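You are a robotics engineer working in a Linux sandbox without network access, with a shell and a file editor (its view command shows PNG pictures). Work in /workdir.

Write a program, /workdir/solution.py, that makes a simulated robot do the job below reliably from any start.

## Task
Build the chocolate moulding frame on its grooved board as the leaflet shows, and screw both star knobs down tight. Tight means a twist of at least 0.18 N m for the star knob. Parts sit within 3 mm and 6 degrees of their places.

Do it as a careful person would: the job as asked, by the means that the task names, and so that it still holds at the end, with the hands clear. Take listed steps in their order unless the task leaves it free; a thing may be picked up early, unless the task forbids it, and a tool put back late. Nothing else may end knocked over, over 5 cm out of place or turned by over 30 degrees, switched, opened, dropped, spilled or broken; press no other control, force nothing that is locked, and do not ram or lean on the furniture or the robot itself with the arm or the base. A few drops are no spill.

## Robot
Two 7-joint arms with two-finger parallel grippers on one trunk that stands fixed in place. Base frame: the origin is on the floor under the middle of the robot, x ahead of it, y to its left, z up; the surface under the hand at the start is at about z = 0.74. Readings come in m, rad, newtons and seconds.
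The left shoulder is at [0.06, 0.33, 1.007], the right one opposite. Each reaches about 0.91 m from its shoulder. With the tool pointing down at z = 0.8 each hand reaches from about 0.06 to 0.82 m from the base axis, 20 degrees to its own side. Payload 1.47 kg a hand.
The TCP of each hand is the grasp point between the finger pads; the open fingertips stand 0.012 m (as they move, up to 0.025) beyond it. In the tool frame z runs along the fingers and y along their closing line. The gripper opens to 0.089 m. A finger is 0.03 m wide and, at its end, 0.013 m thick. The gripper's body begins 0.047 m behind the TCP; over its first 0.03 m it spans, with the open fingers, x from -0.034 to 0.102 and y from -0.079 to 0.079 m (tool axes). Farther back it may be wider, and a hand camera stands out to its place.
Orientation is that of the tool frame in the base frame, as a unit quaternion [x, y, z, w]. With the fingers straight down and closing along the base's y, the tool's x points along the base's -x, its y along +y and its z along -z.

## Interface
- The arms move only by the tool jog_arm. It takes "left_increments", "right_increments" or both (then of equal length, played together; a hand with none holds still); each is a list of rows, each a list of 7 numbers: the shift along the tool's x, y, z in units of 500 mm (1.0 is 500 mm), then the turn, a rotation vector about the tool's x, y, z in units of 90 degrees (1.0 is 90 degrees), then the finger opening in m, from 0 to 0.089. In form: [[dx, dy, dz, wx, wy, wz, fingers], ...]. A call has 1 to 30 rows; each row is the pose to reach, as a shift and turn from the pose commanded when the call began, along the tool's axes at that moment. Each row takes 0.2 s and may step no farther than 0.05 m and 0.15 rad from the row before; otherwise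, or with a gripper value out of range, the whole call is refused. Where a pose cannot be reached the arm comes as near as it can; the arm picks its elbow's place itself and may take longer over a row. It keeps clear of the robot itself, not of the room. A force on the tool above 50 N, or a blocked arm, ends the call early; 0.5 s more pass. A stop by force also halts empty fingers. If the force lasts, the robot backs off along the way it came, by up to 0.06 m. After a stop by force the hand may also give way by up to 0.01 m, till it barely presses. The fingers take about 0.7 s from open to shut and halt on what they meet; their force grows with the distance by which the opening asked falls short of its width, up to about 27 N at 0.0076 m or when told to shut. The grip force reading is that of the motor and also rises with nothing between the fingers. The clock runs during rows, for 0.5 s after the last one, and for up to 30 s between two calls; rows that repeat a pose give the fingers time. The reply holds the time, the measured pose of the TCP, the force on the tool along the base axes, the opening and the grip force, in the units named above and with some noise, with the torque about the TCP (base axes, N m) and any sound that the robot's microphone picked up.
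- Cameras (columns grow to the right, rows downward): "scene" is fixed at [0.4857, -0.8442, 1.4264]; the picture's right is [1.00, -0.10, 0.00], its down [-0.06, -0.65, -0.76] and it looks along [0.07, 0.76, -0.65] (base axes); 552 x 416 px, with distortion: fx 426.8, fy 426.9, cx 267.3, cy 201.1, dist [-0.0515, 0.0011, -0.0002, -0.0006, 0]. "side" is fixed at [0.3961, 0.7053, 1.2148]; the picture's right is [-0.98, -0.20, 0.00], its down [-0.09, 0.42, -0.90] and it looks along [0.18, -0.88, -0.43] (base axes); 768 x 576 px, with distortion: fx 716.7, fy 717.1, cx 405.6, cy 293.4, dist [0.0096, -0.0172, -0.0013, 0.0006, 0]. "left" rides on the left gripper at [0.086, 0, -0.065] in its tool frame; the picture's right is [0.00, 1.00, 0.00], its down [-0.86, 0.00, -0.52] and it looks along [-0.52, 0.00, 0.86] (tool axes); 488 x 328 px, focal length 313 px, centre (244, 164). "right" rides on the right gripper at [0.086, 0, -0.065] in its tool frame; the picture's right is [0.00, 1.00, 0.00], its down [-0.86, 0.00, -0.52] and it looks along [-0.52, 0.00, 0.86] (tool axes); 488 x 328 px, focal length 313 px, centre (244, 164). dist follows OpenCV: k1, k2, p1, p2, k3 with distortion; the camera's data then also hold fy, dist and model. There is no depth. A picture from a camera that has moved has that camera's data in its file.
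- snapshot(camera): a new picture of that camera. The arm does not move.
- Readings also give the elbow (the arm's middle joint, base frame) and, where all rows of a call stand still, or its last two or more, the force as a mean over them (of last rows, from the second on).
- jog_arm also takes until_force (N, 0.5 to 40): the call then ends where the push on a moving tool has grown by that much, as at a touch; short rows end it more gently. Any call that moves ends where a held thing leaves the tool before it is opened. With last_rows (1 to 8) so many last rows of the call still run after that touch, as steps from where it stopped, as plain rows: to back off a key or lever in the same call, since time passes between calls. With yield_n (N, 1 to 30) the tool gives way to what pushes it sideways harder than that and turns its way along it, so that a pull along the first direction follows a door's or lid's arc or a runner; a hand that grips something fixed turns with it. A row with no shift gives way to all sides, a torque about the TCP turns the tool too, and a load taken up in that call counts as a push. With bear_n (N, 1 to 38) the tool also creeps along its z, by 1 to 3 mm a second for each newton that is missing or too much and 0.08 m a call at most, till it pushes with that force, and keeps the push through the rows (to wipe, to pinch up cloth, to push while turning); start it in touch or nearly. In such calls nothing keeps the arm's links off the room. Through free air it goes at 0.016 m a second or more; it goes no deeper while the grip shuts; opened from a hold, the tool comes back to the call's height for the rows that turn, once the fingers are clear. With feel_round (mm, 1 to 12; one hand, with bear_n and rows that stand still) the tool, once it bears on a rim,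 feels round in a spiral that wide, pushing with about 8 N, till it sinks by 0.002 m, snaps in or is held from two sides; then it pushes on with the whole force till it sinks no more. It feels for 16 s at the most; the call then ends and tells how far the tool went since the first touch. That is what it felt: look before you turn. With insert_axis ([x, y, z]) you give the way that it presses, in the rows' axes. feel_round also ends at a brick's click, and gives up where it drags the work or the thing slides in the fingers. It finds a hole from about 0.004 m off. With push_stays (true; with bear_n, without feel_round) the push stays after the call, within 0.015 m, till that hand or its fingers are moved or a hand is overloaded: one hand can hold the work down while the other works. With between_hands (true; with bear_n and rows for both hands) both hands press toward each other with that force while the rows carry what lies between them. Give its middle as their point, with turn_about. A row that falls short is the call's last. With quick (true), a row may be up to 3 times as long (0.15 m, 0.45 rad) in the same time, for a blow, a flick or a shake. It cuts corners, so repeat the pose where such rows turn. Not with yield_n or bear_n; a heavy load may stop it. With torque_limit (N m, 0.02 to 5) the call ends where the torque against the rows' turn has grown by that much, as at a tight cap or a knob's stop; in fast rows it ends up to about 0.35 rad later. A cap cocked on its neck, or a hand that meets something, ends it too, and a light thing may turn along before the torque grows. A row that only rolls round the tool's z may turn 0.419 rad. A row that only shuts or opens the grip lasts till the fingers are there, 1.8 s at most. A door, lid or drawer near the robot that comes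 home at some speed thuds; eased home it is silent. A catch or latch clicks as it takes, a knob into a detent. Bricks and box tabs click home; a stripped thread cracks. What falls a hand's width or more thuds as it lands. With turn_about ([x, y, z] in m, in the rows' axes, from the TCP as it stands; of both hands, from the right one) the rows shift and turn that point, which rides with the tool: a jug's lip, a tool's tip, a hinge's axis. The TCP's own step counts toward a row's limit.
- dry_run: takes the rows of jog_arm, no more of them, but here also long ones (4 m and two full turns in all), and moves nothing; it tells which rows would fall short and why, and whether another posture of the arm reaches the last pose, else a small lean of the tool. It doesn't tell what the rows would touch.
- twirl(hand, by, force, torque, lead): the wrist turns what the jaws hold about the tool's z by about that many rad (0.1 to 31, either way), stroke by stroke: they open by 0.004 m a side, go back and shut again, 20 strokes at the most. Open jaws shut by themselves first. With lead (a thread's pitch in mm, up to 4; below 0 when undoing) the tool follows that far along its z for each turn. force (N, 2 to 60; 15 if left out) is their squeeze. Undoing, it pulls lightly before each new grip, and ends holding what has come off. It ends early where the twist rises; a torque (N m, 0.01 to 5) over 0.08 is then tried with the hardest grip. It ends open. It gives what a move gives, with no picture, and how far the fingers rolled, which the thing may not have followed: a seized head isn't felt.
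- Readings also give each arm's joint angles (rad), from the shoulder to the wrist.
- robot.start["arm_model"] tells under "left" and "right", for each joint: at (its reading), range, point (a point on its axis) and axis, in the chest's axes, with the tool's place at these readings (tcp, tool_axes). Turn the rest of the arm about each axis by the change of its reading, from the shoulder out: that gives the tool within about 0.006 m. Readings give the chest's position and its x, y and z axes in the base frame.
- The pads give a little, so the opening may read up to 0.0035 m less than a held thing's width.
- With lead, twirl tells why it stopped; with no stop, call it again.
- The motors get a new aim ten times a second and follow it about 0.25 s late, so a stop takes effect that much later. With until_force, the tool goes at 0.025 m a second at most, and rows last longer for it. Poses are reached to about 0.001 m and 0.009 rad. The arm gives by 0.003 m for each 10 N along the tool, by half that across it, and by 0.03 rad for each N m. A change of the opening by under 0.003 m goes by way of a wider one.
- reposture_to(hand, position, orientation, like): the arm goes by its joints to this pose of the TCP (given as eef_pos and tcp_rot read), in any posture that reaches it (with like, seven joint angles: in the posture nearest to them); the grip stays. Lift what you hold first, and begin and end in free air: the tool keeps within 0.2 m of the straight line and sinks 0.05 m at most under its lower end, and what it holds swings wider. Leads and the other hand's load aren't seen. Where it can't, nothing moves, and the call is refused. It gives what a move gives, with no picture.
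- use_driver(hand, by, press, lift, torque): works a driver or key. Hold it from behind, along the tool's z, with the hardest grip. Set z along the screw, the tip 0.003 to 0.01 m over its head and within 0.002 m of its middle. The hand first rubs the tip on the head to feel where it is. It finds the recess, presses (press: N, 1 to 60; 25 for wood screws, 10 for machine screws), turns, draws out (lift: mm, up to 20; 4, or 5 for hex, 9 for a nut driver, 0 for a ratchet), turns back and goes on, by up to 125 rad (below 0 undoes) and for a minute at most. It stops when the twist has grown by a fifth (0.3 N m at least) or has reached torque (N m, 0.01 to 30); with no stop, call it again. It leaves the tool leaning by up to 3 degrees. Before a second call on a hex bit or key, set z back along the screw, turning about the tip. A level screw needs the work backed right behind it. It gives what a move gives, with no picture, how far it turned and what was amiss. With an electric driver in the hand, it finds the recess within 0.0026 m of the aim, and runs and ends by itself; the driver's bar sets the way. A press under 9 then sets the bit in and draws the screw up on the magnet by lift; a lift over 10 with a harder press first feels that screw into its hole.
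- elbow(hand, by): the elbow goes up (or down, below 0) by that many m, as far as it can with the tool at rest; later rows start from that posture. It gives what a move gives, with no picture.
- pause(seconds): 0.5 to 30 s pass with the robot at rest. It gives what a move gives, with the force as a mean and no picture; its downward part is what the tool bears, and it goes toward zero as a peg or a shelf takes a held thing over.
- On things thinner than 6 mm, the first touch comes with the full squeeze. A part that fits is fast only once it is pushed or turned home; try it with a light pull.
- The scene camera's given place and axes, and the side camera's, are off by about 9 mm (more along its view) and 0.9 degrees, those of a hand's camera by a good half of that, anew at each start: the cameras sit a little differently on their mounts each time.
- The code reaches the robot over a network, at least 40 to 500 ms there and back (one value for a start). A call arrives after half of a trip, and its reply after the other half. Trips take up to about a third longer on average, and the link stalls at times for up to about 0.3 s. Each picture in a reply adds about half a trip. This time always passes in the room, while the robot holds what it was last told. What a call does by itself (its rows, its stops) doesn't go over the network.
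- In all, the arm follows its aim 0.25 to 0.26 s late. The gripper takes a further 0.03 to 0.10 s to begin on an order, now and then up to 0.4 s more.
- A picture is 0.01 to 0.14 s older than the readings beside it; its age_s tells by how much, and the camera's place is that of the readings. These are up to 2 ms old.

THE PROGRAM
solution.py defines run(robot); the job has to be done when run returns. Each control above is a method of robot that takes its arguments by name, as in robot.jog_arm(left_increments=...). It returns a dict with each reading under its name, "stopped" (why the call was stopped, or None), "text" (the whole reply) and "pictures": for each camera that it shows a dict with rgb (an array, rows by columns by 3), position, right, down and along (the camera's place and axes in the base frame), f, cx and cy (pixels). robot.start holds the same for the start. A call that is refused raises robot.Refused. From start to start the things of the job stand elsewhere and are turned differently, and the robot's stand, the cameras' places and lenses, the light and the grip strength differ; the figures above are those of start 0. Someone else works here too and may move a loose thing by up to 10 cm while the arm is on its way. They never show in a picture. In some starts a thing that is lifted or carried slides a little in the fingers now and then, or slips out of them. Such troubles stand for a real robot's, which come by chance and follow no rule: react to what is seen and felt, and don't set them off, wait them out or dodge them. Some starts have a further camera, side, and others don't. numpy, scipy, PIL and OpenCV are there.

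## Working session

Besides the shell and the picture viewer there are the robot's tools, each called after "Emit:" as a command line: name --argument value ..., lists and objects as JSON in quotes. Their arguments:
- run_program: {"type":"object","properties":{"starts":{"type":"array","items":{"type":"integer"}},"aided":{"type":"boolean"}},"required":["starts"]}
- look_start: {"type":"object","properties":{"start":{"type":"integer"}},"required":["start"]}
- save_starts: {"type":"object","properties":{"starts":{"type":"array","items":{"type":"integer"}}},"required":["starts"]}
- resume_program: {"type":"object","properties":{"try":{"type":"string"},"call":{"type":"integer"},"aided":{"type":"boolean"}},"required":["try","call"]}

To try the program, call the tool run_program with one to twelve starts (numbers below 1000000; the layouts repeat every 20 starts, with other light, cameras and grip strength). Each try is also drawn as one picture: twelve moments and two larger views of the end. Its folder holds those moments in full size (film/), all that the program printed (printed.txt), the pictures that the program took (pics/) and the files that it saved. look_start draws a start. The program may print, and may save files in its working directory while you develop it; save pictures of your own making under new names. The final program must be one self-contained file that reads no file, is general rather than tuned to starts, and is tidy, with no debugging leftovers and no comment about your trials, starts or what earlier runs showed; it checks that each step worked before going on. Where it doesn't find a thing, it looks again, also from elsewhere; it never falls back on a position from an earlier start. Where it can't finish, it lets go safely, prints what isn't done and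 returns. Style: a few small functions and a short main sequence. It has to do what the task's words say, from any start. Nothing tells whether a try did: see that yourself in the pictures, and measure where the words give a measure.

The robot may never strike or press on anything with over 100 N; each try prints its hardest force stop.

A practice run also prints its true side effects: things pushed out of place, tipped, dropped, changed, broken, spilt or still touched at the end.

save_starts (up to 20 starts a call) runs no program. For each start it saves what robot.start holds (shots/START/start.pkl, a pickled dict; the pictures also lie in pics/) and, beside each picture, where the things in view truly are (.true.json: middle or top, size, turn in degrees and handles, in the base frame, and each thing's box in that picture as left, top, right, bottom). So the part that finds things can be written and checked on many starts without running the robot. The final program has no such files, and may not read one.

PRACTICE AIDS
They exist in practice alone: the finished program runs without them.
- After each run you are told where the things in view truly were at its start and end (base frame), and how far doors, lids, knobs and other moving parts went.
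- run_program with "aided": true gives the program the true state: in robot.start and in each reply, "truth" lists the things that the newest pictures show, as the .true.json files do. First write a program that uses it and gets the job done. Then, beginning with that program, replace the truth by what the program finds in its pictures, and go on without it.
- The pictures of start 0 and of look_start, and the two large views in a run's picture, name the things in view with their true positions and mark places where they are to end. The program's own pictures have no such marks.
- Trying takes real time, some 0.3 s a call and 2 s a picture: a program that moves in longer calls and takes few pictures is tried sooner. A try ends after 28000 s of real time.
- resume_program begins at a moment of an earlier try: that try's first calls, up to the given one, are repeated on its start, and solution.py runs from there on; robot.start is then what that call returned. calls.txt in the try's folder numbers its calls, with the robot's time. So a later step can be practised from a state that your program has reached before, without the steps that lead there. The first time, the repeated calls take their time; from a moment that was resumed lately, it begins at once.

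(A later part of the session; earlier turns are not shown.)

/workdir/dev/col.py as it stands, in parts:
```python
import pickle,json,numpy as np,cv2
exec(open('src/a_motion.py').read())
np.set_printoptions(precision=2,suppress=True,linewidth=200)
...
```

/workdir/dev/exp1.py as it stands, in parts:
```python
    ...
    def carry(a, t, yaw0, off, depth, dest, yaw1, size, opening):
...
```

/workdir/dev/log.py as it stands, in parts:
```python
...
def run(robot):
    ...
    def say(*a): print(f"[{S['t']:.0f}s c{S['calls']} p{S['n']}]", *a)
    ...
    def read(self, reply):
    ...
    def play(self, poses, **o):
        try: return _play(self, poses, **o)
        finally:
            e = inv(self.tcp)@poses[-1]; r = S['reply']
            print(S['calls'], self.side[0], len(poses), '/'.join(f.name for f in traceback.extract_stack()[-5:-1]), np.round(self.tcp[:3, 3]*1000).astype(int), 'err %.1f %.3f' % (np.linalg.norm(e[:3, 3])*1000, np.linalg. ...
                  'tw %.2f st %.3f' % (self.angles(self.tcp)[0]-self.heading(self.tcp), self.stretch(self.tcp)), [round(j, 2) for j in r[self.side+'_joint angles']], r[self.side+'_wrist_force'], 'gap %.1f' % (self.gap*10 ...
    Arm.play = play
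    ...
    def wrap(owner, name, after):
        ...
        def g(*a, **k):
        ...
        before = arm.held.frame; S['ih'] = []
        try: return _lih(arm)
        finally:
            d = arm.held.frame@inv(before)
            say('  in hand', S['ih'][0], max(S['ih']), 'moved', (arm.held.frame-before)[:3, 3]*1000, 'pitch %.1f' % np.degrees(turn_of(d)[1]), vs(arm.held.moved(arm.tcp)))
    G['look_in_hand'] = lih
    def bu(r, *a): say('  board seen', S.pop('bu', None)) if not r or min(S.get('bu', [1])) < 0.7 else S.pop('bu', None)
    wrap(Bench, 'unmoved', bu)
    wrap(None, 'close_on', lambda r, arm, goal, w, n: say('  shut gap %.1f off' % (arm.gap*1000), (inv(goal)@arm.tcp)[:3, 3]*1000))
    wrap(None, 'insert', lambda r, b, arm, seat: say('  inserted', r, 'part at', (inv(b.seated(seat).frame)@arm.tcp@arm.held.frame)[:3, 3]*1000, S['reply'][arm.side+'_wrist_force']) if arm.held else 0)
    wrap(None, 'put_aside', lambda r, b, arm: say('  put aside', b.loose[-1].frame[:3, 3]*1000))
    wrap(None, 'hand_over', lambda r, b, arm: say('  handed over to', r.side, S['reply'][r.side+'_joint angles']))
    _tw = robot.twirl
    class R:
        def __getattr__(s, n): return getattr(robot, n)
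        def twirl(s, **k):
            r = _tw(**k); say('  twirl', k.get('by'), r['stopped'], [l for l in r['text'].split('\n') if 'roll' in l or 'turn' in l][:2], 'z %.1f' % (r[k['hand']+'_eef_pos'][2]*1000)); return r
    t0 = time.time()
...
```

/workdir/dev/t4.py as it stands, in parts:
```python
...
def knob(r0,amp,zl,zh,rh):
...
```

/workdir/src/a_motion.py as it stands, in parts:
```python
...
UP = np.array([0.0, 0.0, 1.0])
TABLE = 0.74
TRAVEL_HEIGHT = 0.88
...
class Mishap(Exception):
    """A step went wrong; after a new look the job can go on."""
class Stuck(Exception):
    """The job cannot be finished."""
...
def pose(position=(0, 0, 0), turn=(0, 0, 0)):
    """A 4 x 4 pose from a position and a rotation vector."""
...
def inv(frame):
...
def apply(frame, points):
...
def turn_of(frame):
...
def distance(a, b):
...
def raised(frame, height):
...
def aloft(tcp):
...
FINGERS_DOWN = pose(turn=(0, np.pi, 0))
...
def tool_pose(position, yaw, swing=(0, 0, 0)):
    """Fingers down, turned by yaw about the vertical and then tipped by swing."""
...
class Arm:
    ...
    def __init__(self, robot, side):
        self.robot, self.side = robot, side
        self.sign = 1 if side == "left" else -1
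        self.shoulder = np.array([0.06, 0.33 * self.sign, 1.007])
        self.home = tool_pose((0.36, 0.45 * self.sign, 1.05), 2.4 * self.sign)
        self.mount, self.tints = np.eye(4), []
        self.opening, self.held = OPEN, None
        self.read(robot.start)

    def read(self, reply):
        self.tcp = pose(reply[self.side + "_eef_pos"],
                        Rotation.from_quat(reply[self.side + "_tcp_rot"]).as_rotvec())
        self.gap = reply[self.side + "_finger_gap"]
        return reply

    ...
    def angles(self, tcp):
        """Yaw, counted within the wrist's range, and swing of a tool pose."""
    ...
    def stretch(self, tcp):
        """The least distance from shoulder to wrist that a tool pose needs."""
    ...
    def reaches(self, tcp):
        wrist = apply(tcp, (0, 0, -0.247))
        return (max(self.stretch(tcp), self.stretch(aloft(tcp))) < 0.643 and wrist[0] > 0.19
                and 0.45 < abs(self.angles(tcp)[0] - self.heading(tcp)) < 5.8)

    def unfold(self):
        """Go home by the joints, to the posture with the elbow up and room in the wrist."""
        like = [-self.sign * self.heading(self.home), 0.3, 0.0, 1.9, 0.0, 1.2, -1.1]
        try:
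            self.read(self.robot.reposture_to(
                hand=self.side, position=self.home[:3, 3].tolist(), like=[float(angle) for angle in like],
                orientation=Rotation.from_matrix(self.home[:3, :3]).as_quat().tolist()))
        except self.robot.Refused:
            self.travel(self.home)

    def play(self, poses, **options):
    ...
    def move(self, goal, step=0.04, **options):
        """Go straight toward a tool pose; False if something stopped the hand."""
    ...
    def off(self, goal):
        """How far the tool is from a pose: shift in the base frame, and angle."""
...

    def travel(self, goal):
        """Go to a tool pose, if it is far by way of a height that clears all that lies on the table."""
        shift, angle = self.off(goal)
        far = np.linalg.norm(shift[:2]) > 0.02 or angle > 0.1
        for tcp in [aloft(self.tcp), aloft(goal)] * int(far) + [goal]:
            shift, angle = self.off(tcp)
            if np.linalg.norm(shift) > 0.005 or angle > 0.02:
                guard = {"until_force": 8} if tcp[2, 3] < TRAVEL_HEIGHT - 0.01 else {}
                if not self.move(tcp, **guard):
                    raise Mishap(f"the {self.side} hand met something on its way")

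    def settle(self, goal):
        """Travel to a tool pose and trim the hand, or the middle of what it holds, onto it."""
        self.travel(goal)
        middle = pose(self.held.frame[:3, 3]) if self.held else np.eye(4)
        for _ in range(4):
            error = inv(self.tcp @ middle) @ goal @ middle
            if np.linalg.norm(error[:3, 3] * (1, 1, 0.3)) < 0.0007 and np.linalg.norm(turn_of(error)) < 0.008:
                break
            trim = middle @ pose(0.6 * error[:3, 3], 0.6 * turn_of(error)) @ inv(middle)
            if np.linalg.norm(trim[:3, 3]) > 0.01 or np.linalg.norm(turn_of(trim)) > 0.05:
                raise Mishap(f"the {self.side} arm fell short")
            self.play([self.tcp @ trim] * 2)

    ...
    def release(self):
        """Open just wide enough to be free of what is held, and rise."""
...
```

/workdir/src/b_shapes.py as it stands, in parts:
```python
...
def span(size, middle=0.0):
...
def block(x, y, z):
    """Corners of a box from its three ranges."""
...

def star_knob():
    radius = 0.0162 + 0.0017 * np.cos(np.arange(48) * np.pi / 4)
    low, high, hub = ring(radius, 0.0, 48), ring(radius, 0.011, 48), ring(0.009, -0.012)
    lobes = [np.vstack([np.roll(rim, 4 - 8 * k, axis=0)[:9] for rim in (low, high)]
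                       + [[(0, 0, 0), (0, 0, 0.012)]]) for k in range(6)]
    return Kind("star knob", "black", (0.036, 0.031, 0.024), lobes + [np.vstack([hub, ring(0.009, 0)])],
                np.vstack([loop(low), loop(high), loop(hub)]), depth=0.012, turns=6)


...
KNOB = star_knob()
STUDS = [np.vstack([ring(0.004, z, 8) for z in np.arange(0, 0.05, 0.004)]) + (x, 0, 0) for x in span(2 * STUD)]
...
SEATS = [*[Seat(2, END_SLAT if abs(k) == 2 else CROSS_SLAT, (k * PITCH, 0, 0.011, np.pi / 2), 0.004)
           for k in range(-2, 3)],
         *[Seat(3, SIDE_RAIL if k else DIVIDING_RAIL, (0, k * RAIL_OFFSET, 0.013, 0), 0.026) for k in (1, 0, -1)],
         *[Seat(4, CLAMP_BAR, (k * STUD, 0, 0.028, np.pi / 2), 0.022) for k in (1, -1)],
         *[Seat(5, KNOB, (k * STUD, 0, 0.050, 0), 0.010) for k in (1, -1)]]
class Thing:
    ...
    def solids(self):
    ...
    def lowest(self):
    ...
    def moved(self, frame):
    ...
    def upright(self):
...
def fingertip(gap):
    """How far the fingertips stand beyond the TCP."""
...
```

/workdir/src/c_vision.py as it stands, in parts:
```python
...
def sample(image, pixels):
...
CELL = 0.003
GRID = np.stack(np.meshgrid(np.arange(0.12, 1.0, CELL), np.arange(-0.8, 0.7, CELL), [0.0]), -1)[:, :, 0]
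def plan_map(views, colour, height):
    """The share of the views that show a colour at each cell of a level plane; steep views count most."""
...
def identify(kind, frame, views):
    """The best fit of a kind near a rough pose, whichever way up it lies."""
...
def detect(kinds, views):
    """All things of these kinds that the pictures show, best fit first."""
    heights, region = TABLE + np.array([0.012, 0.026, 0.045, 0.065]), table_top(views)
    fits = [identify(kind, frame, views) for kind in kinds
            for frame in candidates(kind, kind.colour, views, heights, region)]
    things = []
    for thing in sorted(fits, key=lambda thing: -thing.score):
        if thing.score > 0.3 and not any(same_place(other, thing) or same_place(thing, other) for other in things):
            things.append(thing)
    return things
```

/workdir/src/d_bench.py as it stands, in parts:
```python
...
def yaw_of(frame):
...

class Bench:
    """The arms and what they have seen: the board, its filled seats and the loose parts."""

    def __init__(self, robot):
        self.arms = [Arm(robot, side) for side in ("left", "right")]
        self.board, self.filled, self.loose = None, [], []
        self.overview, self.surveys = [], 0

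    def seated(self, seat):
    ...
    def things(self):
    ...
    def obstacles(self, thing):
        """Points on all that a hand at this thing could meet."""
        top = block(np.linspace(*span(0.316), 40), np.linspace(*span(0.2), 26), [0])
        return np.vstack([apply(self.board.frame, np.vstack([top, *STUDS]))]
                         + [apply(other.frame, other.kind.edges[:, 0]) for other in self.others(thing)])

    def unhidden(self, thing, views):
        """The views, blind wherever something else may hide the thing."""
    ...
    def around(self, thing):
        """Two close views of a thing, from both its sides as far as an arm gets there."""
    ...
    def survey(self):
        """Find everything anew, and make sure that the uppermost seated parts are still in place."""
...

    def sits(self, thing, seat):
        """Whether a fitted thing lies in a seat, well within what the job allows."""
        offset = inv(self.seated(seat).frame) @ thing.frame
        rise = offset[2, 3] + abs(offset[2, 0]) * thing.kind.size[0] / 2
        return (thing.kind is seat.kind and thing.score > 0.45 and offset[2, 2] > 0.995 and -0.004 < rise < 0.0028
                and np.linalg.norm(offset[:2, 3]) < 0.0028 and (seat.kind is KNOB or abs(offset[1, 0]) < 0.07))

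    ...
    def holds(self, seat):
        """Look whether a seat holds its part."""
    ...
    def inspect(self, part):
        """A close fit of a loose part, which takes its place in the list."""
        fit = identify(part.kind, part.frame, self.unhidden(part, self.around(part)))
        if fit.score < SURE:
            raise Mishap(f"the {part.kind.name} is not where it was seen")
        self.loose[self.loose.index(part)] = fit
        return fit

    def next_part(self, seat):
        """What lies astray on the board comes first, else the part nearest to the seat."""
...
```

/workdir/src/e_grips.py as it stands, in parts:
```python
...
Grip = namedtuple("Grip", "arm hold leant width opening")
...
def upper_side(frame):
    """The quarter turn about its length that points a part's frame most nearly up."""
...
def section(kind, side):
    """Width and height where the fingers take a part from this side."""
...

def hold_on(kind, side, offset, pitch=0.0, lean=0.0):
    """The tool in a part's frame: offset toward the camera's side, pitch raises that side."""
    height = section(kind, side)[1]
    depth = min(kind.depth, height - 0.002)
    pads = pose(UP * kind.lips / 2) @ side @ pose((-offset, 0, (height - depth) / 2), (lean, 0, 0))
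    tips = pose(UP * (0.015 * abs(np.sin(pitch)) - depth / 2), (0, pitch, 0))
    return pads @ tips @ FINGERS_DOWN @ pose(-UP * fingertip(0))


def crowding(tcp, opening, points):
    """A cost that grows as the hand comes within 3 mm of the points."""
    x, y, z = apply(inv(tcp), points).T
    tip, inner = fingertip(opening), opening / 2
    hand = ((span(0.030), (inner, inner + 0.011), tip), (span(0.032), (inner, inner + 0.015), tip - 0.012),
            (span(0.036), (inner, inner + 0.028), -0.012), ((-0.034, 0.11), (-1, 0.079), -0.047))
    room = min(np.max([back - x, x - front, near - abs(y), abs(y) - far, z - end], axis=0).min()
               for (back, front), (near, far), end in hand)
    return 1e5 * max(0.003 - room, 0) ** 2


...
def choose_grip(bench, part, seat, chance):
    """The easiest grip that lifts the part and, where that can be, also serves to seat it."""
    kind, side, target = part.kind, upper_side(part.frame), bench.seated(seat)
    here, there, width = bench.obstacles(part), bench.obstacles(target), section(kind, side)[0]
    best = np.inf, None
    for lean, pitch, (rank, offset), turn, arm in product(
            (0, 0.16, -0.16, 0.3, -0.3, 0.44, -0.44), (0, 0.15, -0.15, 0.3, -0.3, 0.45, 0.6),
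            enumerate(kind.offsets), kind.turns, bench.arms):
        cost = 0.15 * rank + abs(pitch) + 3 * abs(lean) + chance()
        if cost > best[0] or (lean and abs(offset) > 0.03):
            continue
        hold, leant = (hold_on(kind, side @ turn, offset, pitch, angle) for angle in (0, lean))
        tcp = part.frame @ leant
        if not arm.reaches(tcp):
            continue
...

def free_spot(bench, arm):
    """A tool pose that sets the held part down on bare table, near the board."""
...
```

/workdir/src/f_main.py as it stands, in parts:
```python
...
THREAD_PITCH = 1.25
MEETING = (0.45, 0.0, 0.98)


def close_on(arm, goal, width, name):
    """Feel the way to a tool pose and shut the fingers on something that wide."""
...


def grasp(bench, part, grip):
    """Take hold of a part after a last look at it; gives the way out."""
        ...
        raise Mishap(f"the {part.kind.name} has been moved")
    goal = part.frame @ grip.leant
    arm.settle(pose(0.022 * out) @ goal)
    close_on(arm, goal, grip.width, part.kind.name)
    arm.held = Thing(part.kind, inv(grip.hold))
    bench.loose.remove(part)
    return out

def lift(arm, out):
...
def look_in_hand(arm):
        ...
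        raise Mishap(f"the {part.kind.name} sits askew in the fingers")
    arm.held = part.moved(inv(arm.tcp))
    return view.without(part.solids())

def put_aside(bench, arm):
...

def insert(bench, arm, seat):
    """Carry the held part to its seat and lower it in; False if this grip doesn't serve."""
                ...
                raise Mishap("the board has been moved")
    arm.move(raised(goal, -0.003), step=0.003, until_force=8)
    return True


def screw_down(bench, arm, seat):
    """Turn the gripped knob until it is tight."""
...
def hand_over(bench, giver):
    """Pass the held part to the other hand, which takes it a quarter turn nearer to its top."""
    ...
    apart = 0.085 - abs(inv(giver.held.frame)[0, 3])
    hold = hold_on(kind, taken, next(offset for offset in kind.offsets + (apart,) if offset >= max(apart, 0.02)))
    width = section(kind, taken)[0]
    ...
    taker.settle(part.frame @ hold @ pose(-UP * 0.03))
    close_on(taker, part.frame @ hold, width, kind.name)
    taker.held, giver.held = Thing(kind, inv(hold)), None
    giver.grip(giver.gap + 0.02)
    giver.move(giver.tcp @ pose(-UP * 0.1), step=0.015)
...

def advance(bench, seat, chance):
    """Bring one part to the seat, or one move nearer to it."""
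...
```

View /workdir/pics/m1.png

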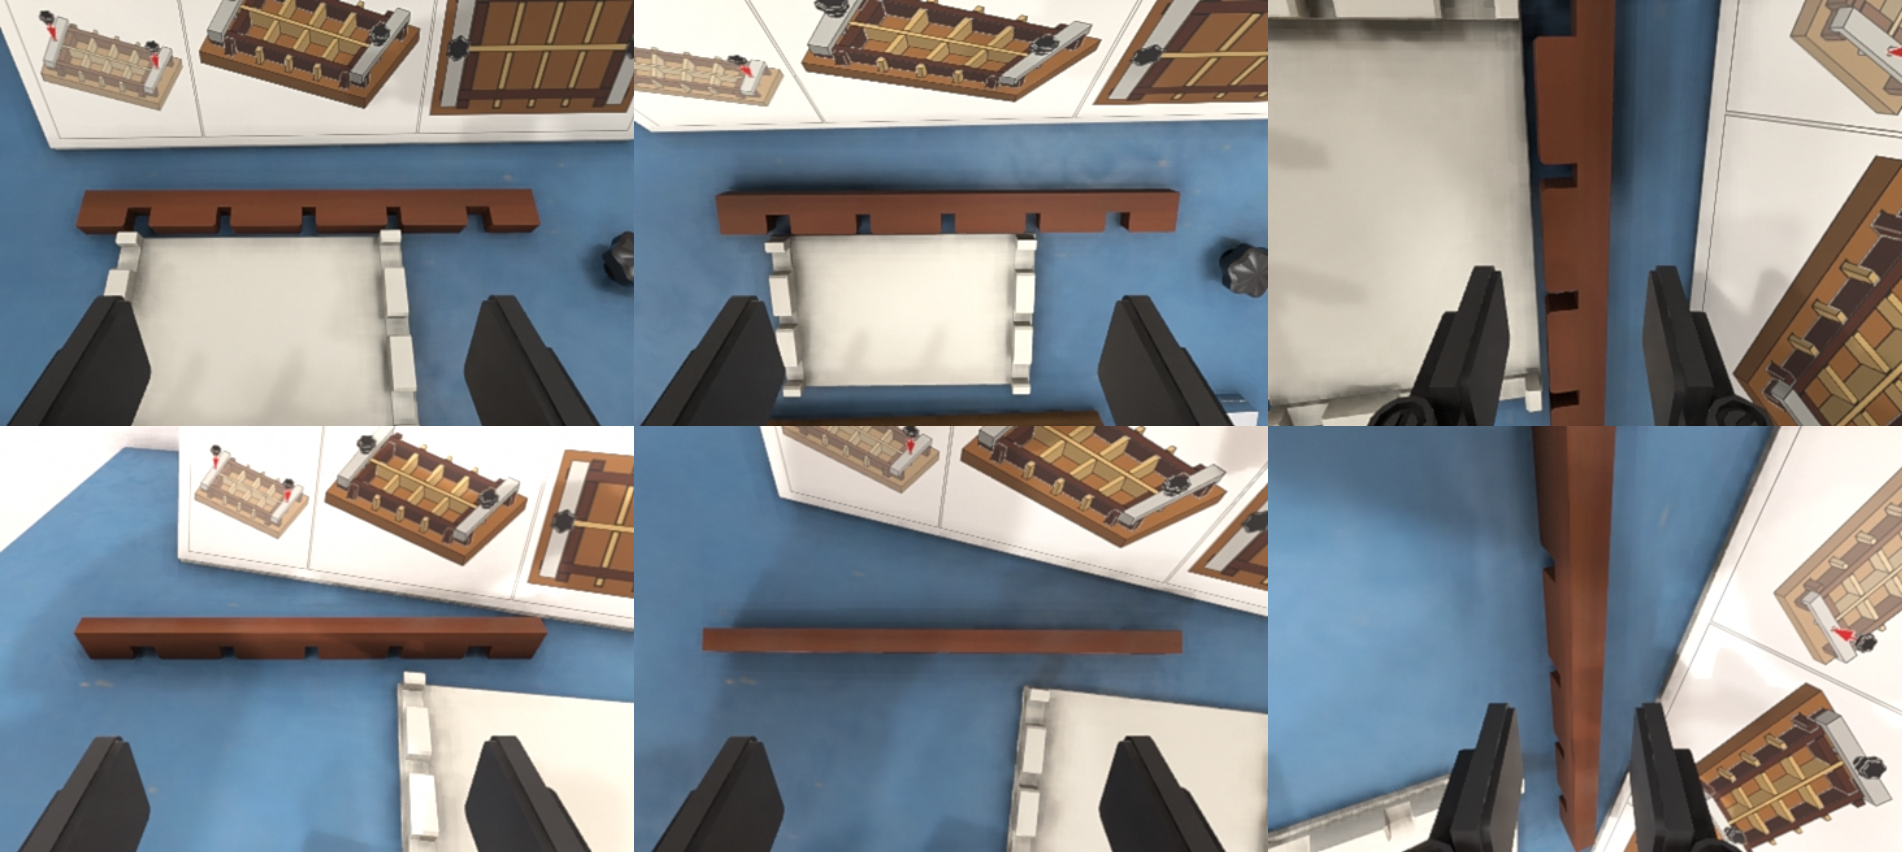

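```bash
cd /workdir; export OMP_NUM_THREADS=1 OPENBLAS_NUM_THREADS=1; grep "^464 " runs/012_start5/moves.txt | cut -c1-150; cp -r src /workdir/dev/src_012; python3 - <<'E'
def edit(p,*pairs):
    s=open(p).read()
    for a,b in pairs:
        if isinstance(a,tuple): a=s[s.index(a[0]):s.index(a[1])] if a[1] else s[s.index(a[0]):]
        assert a in s,a
        s=s.replace(a,b)
    open(p,'w').write(s)
edit('src/a_motion.py',
("(0.36, 0.45 * self.sign, 1.05)","(0.53, 0.45 * self.sign, 1.02)"),
("""        self.gap = reply[self.side + "_finger_gap"]
""","""        self.gap, self.joints = reply[self.side + "_finger_gap"], reply[self.side + "_joint angles"]
"""),
("< 0.643 and","< 0.639 and"),
("""            self.travel(self.home)
""","""            self.go(self.home)
"""),
(("    def travel(self, goal):","    def settle("),'''    def go(self, goal):
        """Go straight to a tool pose; near the table, feel for what may be in the way."""
        shift, angle = self.off(goal)
        guard = {"until_force": 8} if goal[2, 3] < TRAVEL_HEIGHT - 0.01 else {}
        if (np.linalg.norm(shift) > 0.005 or angle > 0.02) and not self.move(goal, **guard):
            raise Mishap(f"the {self.side} hand met something on its way")

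    def travel(self, goal):
        """Go to a tool pose, if it is far by way of a height that clears all that lies on the table."""
        shift, angle = self.off(goal)
        if np.linalg.norm(shift[:2]) > 0.02 or angle > 0.1:
            self.go(aloft(self.tcp))
            self.go(aloft(goal))
            wound_up = abs(self.joints[2]) > 1.3 or distance(self.tcp, aloft(goal)) > 0.012
            if wound_up:
                self.go(self.home)
                self.unfold()
                self.go(aloft(goal))
        self.go(goal)

'''))
edit('src/b_shapes.py',
("radius = 0.0162 + 0.0017","radius = 0.0162 - 0.0017"),("np.roll(rim, 4 - 8 * k, axis=0)","np.roll(rim, -8 * k, axis=0)"),
("""def star_knob():
""","""def star_knob():
    \"\"\"Two of the knob's six lobes lie on its y axis, where the fingers take it.\"\"\"
"""))
edit('src/c_vision.py',
("key=lambda thing: -thing.score):\n        if thing.score > 0.3","key=lambda thing: -thing.score - 2 * thing.kind.size[0]):\n        if thing.score > 0.3"),
('"""All things of these kinds that the pictures show, best fit first."""','"""All things of these kinds that the pictures show, best fit first; a short kind also fits part of a long one."""'))
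edit('src/d_bench.py',
("""class Bench:""",'''def clutter_near(thing, views):
    """Points at a holder's height wherever the table isn't bare close to a thing."""
    bare = np.max([plan_map([view], "table", TABLE) for view in views], axis=0)
    points = GRID[cv2.dilate(bare, np.ones((3, 3))) < 0.3] + UP * (TABLE + 0.016)
    outside = (abs(apply(inv(thing.frame), points)) - thing.kind.size / 2).max(1)
    return points[(outside > 0.005) & (outside < 0.045)]


class Bench:'''),
("self.overview, self.surveys = [], 0","self.overview, self.surveys, self.clutter = [], 0, np.zeros((0, 3))"),
("np.vstack([top, *STUDS]))]","np.vstack([top, *STUDS])), self.clutter]"),
("""        fit = identify(part.kind, part.frame, self.unhidden(part, self.around(part)))
""","""        views = self.around(part)
        fit = identify(part.kind, part.frame, self.unhidden(part, views))
"""),
("""        self.loose[self.loose.index(part)] = fit
""","""        self.loose[self.loose.index(part)], self.clutter = fit, clutter_near(fit, views)
"""),
("""    def sits(self, thing, seat):""",'''    def on_stud(self, thing, seat):
        offset = inv(self.seated(seat).frame) @ thing.frame
        return thing.kind is seat.kind is KNOB and offset[2, 2] > 0.98 and np.linalg.norm(offset[:2, 3]) < 0.003

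    def sits(self, thing, seat):'''))
edit('src/e_grips.py',
(("def hold_on(","def crowding("),'''def hold_on(kind, side, offset, pitch=0.0, lean=0.0):
    """The tool in a part's frame, upright and leant: offset toward the camera's side, pitch raises that side."""
    width, height = section(kind, side)
    above_table = abs(side[:3, 2] @ kind.size) - (width / 2 + 0.016) * abs(lean)
    depth = min(kind.depth, height - 0.002, above_table - 0.002)
    pads = pose(UP * kind.lips / 2) @ side @ pose((-offset, 0, (height - depth) / 2))
    tool = pose(UP * (0.015 * abs(np.sin(pitch)) - depth / 2), (0, pitch, 0)) @ FINGERS_DOWN @ pose(-UP * fingertip(0))
    return pads @ tool, pads @ pose(turn=(lean, 0, 0)) @ tool


'''),
("(0, 0.16, -0.16, 0.3, -0.3, 0.44, -0.44), (0, 0.15","(0, 0.09, -0.09, 0.18, -0.18, 0.3, -0.3, 0.44, -0.44), (0, 0.15"),
("""        cost = 0.15 * rank + abs(pitch) + 3 * abs(lean) + chance()
        if cost > best[0] or (lean and abs(offset) > 0.03):
            continue
        hold, leant = (hold_on(kind, side @ turn, offset, pitch, angle) for angle in (0, lean))
""","""        cost = 0.15 * rank + abs(pitch) + abs(lean) * (3 + 30 * abs(offset)) + chance()
        if cost > best[0]:
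            continue
        hold, leant = hold_on(kind, side @ turn, offset, pitch, lean)
"""),
(("def free_spot(",None),'''def righting_grip(bench, knob, chance):
    """A grip on a fallen knob, by its hub or its rim, from which the hand can tip it far toward upright."""
    axis, points, grips = knob.frame[:3, 2], bench.obstacles(knob), []
    flat = axis[2] < -0.8
    width, level = (0.018, -0.007) if flat else (0.034, 0.005)
    yaws = np.arange(0, 6.2, 0.4) if flat else [np.arctan2(-axis[1], -axis[0])]
    for arm, yaw, pitch in product(bench.arms, yaws, (-0.42, -0.25, 0, 0.25, 0.5)):
        tcp = pose(apply(knob.frame, UP * level), UP * yaw) @ pose(turn=(0, pitch, 0)) @ FINGERS_DOWN @ pose(-UP * 0.021)
        if arm.reaches(tcp):
            hold, opening = inv(knob.frame) @ tcp, width + 0.016
            cost = pitch + arm.stretch(tcp) + crowding(tcp, opening, points) + chance()
            grips.append((cost, Grip(arm, hold, hold, width, opening)))
    if not grips:
        raise Stuck("the star knob is out of reach")
    return min(grips, key=lambda option: option[0])[1]


def resting(arm):
    """The tool pose, but for its place, in which the held part lies level; a knob is tipped toward upright."""
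    part = arm.held.moved(arm.tcp)
    if part.kind is not KNOB:
        return pose(turn=UP * yaw_of(part.frame)) @ inv(upper_side(part.frame)) @ inv(arm.held.frame)
    axis = arm.held.frame[:3, 2]
    pitch = (np.arctan2(axis[0], -axis[2]) + 1) % (2 * np.pi) - 1
    return tool_pose((0, 0, 0), arm.angles(arm.tcp)[0]) @ pose(turn=(0, min(pitch, 0.98), 0))


def free_spot(bench, arm):
    """A tool pose that sets the held part down on bare table, near the board."""
    bare = np.uint8(plan_map(bench.overview, "table", TABLE) > 0.7)
    for thing in [bench.board] + bench.things():
        outline = (np.vstack(thing.solids()) - GRID[0, 0])[:, :2] / CELL
        cv2.fillConvexPoly(bare, cv2.convexHull(np.int32(outline)), 0)
    room = cv2.distanceTransform(bare, cv2.DIST_L2, 3) * CELL
    level = resting(arm)
    part = arm.held.moved(level)
    level = pose(-part.frame[:3, 3] * (1, 1, 0) + UP * (TABLE - part.lowest())) @ level
    spine = np.vstack([apply(arm.held.frame, block(np.linspace(*span(part.kind.size[0]), 12), [0], [0])),
                       block([0], [0], (0, -0.04, -0.08))])
    for margin in (0.045, 0.03, 0.018):
        places = GRID[::3, ::3][room[::3, ::3] > margin]
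        for place, turn in product(places[np.argsort(np.linalg.norm(places - bench.board.frame[:3, 3], axis=1))],
                                   (0, 0.4, -0.4, 0.8, -0.8, 1.2, -1.2, 1.57, -1.57)):
            tcp = pose(place, UP * turn) @ level
            if sample(room, (apply(tcp, spine) - GRID[0, 0])[None, :, :2] / CELL).min() > margin and arm.reaches(tcp):
                return tcp
    raise Stuck(f"there is no room to put the {part.kind.name} down")
'''))
edit('src/f_main.py',
("MEETING = (0.45, 0.0, 0.98)\n","""MEETING = (0.45, 0.0, 0.98)
NUDGES = 0.0012 * np.array([(0, 0, 0), (1, 0, 0), (-1, 0, 0), (0, 1, 0), (0, -1, 0), (2, 0, 0), (-2, 0, 0),
                            (1, 1, 0), (-1, -1, 0), (1, -1, 0), (-1, 1, 0), (0, 2, 0), (0, -2, 0)])
"""),
(("def close_on(","def grasp("),'''def close_on(part, grip):
    """Feel the way to a part and shut the fingers on it, if they get deep enough."""
    arm, start, goal = grip.arm, grip.arm.tcp, part.frame @ grip.leant
    if not arm.move(goal, step=0.004, until_force=6):
        arm.play([raised(arm.tcp, 0.001)] * 2)
    if distance(arm.tcp, goal) < 0.009:
        arm.grip(0.0)
        if abs(arm.gap - grip.width) < (0.006 if part.kind is KNOB else 0.003):
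            arm.held = Thing(part.kind, pose((inv(arm.tcp) @ goal)[:3, 3] * (1, 0, 1)) @ inv(grip.hold))
            return
        arm.grip(max(grip.opening, arm.gap + 0.006))
    arm.move(start, step=0.008)
    raise Mishap(f"the fingers didn't get hold of the {part.kind.name}")


'''),
("""    goal = part.frame @ grip.leant
    arm.settle(pose(0.022 * out) @ goal)
    close_on(arm, goal, grip.width, part.kind.name)
    arm.held = Thing(part.kind, inv(grip.hold))
""","""    arm.settle(pose(0.022 * out) @ part.frame @ grip.leant)
    close_on(part, grip)
"""),
("""    arm.held = part.moved(inv(arm.tcp))
""","""    slide = inv(arm.tcp) @ part.frame @ inv(arm.held.frame)
    shift = (apply(slide, UP * 0.018) - UP * 0.018) * (1, 0, 1)
    pitch = turn_of(slide) * (0, 1, 0)
    if np.linalg.norm(shift) > 0.002 or np.linalg.norm(pitch) > 0.025:
        arm.held = arm.held.moved(pose(UP * 0.018 + shift, pitch) @ pose(-UP * 0.018))
"""),
("def insert(bench",'''def lower_in(arm, goal, seat):
    """Lower the held part to its goal; where it catches on an edge, try a little to the side."""
    rest = 0.008 if seat.kind is KNOB else 0
    for nudge in NUDGES @ (goal @ arm.held.frame)[:3, :3].T:
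        aim = pose(nudge) @ goal
        if nudge.any():
            arm.move(raised(aim, height + 0.003))
        arm.move(raised(aim, -0.003), step=0.003, until_force=8)
        height = arm.tcp[2, 3] - goal[2, 3]
        if height < rest + 0.0025:
            return
    if height > rest + 0.006:
        raise Mishap(f"the {seat.kind.name} won't go into its place")


def insert(bench'''),
("""    arm.move(raised(goal, -0.003), step=0.003, until_force=8)
    return True""","""    lower_in(arm, goal, seat)
    return True"""),
("def screw_down(bench, arm, seat):","def screw_down(arm):"),
("""    hold = hold_on(kind, taken,""","""    hold, _ = hold_on(kind, taken,"""),
("""    close_on(taker, part.frame @ hold, width, kind.name)
    taker.held, giver.held = Thing(kind, inv(hold)), None
""","""    close_on(part, Grip(taker, hold, hold, width, taker.opening))
    giver.held = None
"""),
(("def advance(",None),'''def carry(bench, arm, seat):
    """Bring the held part into the seat, or else to the table; True if it got to the seat."""
    kind = arm.held.kind
    while kind is not KNOB and arm.held.frame[2, 2] > -0.6:
        arm = hand_over(bench, arm)
    if kind is not seat.kind or any(map(bench.on_board, bench.loose)) or not insert(bench, arm, seat):
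        put_aside(bench, arm)
        return False
    if kind is KNOB:
        screw_down(arm)
    else:
        arm.release()
    return True


def advance(bench, seat, chance):
    """Bring one part to the seat, or one move nearer to it."""
    part = bench.next_part(seat)
    if seat.kind is not KNOB and bench.sits(part, seat):
        bench.loose.remove(part)
        bench.filled.append(seat)
        return
    fallen = part.kind is KNOB and not part.upright()
    grip = righting_grip(bench, part, chance) if fallen else choose_grip(bench, part, seat, chance)
    way_out = grasp(bench, part, grip)
    if bench.on_stud(part, seat):
        screw_down(grip.arm)
    else:
        lift(grip.arm, way_out)
        if not carry(bench, grip.arm, seat):
            return
    if not bench.holds(seat):
        raise Mishap(f"the {seat.kind.name} is not home in its place")
    bench.filled.append(seat)


def free_hands(bench):
    for arm in bench.arms:
        if arm.held:
            put_aside(bench, arm)


def build(bench):
    """Fill the seats in the leaflet's order; after a mishap, free the hands and look at everything anew."""
    random, mishaps, lost = np.random.default_rng(0), [], True
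    for _ in range(80):
        seat = next((seat for seat in SEATS if seat not in bench.filled), None)
        if seat is None:
            return
        if mishaps.count(seat) > 3:
            break
        try:
            if lost:
                free_hands(bench)
                bench.survey()
                lost = False
            else:
                advance(bench, seat, lambda: 0.3 * mishaps.count(seat) * random.random())
        except Mishap as why:
            print(f"{why}; looking again")
            mishaps.append(seat)
            lost = True
    raise Stuck("the tries are used up")


def withdraw(bench):
    """Put down whatever is still held and take the hands clear of the work."""
    for arm in bench.arms:
        try:
            if arm.held:
                put_aside(bench, arm)
            arm.travel(arm.home)
        except (Mishap, Stuck, arm.robot.Refused) as why:
            print(f"The {arm.side} hand stays where it is: {why}.")


def run(robot):
    bench = Bench(robot)
    try:
        for arm in bench.arms:
            arm.unfold()
        build(bench)
        print("The frame is built and both star knobs are tight.")
    except (Mishap, Stuck, robot.Refused) as why:
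        print(f"Stopped: {why}. Not done:", ", ".join(seat.kind.name for seat in SEATS if seat not in bench.filled))
    withdraw(bench)
'''))
edit('dev/log.py',
("""lambda r, arm, goal, w, n: say('  shut gap %.1f off' % (arm.gap*1000), (inv(goal)@arm.tcp)[:3, 3]*1000))""","""lambda r, p, g: say('  shut gap %.1f off' % (g.arm.gap*1000), (inv(p.frame@g.leant)@g.arm.tcp)[:3, 3]*1000))
    wrap(Arm, 'unfold', lambda r, a: say('  unfold', a.side, np.round(a.joints, 2).tolist()) if S['t'] > 20 else 0)"""),
("""            e = inv(self.tcp)@poses[-1]; r = S['reply']
""","""            e = inv(self.tcp)@poses[-1]; r = S['reply']
            if o.get('until_force') and 'lower_in' in [f.name for f in traceback.extract_stack()]: S.setdefault('li', []).append(round(float(self.tcp[2, 3]-poses[-1][2, 3])*1000-3, 1))
"""),
("S['reply'][arm.side+'_wrist_force']) if arm.held else 0)","S.pop('li', None)) if arm.held else 0)"))
E
cat dev/t6.py | head -40
```

```text
464 l 7 grasp/g/close_on/move [837  88 783] err 7.1 0.006 tw 5.15 st 0.636 [3.07, -1.65, -1.5, 0.72, -1.92, 1.14, 2.41] [-0.3, 0.4, 0.1] gap 32.7 {'un
# offline grip planning on the true layouts
exec(open('dev/load.py').read())
import json
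def layout(s):
    th={}
    for f in glob.glob(f'shots/{s}/pics/*.true.json'):
        for t in json.load(open(f))['things']: th[(t['name'],tuple(t['centre']))]=t
    th=[x for x in map(truth_thing,th.values()) if x]
    class R: start=pickle.load(open(f'shots/{s}/start.pkl','rb'))
    b=Bench(R); b.board=[t for t in th if t.kind is BOARD][0]; b.loose=[t for t in th if t.kind is not BOARD]
    if b.board.frame[1,0]<0: b.board.frame=b.board.frame@BOARD.turns[1]
    return b
if __name__=='__main__':
  for s in map(int,sys.argv[1:]):
    b=layout(s); out=[]; t0=time.time()
    b.look=lambda arm,tcp:(arm.side[0],tcp)
    for seat in SEATS:
        p=min([t for t in b.loose if t.kind is seat.kind],key=lambda t:distance(t.frame,b.seated(seat).frame))
        b.around(p); b.around(b.seated(seat))
        g=choose_grip(b,p,seat,lambda:0); tcp=p.frame@g.leant
        e=seat_pose(g.arm,g.hold,b.seated(seat),tcp) if p.upright() else None
        h=inv(g.hold); pitch=np.arcsin(-h[2,0]*np.sign(h[0,0]))if p.kind is not KNOB else np.arccos(min(-h[2,2],1)); lean=np.linalg.norm(turn_of(inv(g.hold)@g.leant))
        txt=f"{p.kind.name[0]}{p.kind.name.split()[1][0]}:{g.arm.side[0]}{-(g.hold[:3,3]+0.025*g.hold[:3,2])@g.hold[:3,0]*-1000:.0f}"
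        if abs(pitch)>.01: txt+=f" p{pitch:.2f}"
        if lean>.01: txt+=f" L{lean:.2f}"
        c=crowding(tcp,g.opening,b.obstacles(p))
        if c>0.1: txt+=f" crowd{c:.1f}"
        if g.opening-g.width<0.012: txt+=" tight"
        if e is None: txt+=" RELAY"
        else:
            d=abs(g.arm.angles(e)[0]-g.arm.angles(tcp)[0]); c=crowding(e,g.width+.006,b.obstacles(b.seated(seat)))
            if d>1.6: txt+=f" turn{d:.1f}"
            if c>0.1: txt+=f" seatcrowd{c:.1f}"
        out.append(txt); b.loose.remove(p); b.filled.append(seat)
    print(s,' | '.join(out),round(time.time()-t0,1))
```

```bash
cd /workdir; export OMP_NUM_THREADS=1 OPENBLAS_NUM_THREADS=1; cat > dev/ed.py <<'E'
def edit(p,*pairs):
    s=open('/workdir/'+p).read()
    for a,b in pairs:
        if isinstance(a,tuple): a=s[s.index(a[0]):s.index(a[1],s.index(a[0])+1)] if a[1] else s[s.index(a[0]):]
        assert a in s,a
        s=s.replace(a,b)
    open('/workdir/'+p,'w').write(s)
E
python3 - <<'E'
exec(open('dev/ed.py').read())
edit('src/a_motion.py',("< 0.639 and","< 0.642 and"))
edit('src/f_main.py',(("def lower_in(","def insert("),'''def lower_in(arm, goal, seat):
    """Lower the held part to its goal; where it catches on an edge, try a little to the side."""
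    rest = raised(goal, 0.008 if seat.kind is KNOB else 0)[2, 3]
    for nudge in NUDGES @ (goal @ arm.held.frame)[:3, :3].T:
        aim = pose(nudge) @ goal
        if nudge.any():
            arm.move(raised(aim, arm.tcp[2, 3] - goal[2, 3] + 0.003))
        arm.move(raised(aim, -0.003), step=0.003, until_force=8)
        if arm.tcp[2, 3] < rest + 0.0025:
            return
    if arm.tcp[2, 3] > rest + 0.006:
        raise Mishap(f"the {seat.kind.name} won't go into its place")


'''))
E
(python3 dev/t6.py 0 1 2 3 4 5 6 7 8 9 >/tmp/a 2>&1 & python3 dev/t6.py 10 11 12 13 14 15 16 17 18 19 > /tmp/b 2>&1; wait; cat /tmp/a /tmp/b | sed -e 's/| [a-z][a-z]:[lr]-\?[0-9]* |/|/g' -e 's/| [a-z][a-z]:[lr]-\?[0-9]* |/|/g'  -e 's/| [a-z][a-z]:[lr]-\?[0-9]* |/|/g')
```

```text
0 es:r30 | sr:r79 p0.15 L0.09 | cb:r0 tight | sk:r0 3.0
1 es:r28 p0.30 | sr:r27 L0.18 RELAY | sk:r0 L0.09 4.1
2 es:l-30 | cb:r0 | sk:r0 4.0
3 es:l30 | sr:l79 p0.15 | cb:r-0 L0.30 crowd0.2 | sk:r0 4.5
4 es:l30 turn1.7 | dr:l80 tight | sk:r0 3.2
5 es:l30 p0.15 L0.09 | dr:r27 L0.18 | sr:l25 p0.30 L0.44 | sk:r0 L0.09 | sk:r-0 3.8
6 es:l30 | cb:r0 | sk:r0 3.3
7 es:l30 | cb:r0 | sk:r-0 L0.09 3.4
8 es:l30 | cb:r-0 | sk:r0 4.0
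9 es:l30 | sr:r25 p0.30 L0.30 | sk:r-0 2.9
10 es:l30 | dr:l80 L0.09 | sr:l79 p0.15 L0.18 | cb:r0 L0.09 turn1.7 | sk:r0 4.3
11 es:l30 | sr:r80 L0.09 | sk:r0 3.7
12 es:l-30 | sr:r79 p0.15 L0.18 | sk:r0 3.3
13 es:l30 | cs:l28 p0.30 | sk:r0 4.3
14 es:l30 | cb:r0 | sk:r0 3.6
15 es:l30 | cb:r0 | sk:r0 L0.09 | sk:r-0 4.2
16 es:l30 | sr:r27 L0.09 | sk:r0 4.8
17 es:r-30 | dr:r27 L0.18 | sr:r27 p0.15 L0.30 | cb:r3 p-0.45 | sk:r-0 4.9
18 es:l-30 | cb:r0 | sk:r0 4.9
19 es:r30 | cs:l-30 p-0.15 | dr:l25 p0.30 L0.30 | sr:r79 p0.15 | sk:r0 5.0
```

```bash
cd /workdir; cat src/*.py dev/log.py > solution.py; python3 -c "import solution"; cat > dev/sum.sh <<'E'
for d in runs/$1_start*; do echo "== $d $(grep -c . $d/printed.txt) lines"; grep "looking again\|STOP\|SOUND\|put aside\|unfold\|Stopped\|built\|Traceback\|Error\|handed\|stays\|end, real" $d/printed.txt | grep -v "rose to the torque" | cut -c1-${2:-130}; done
E
```

```text
(no output)
```

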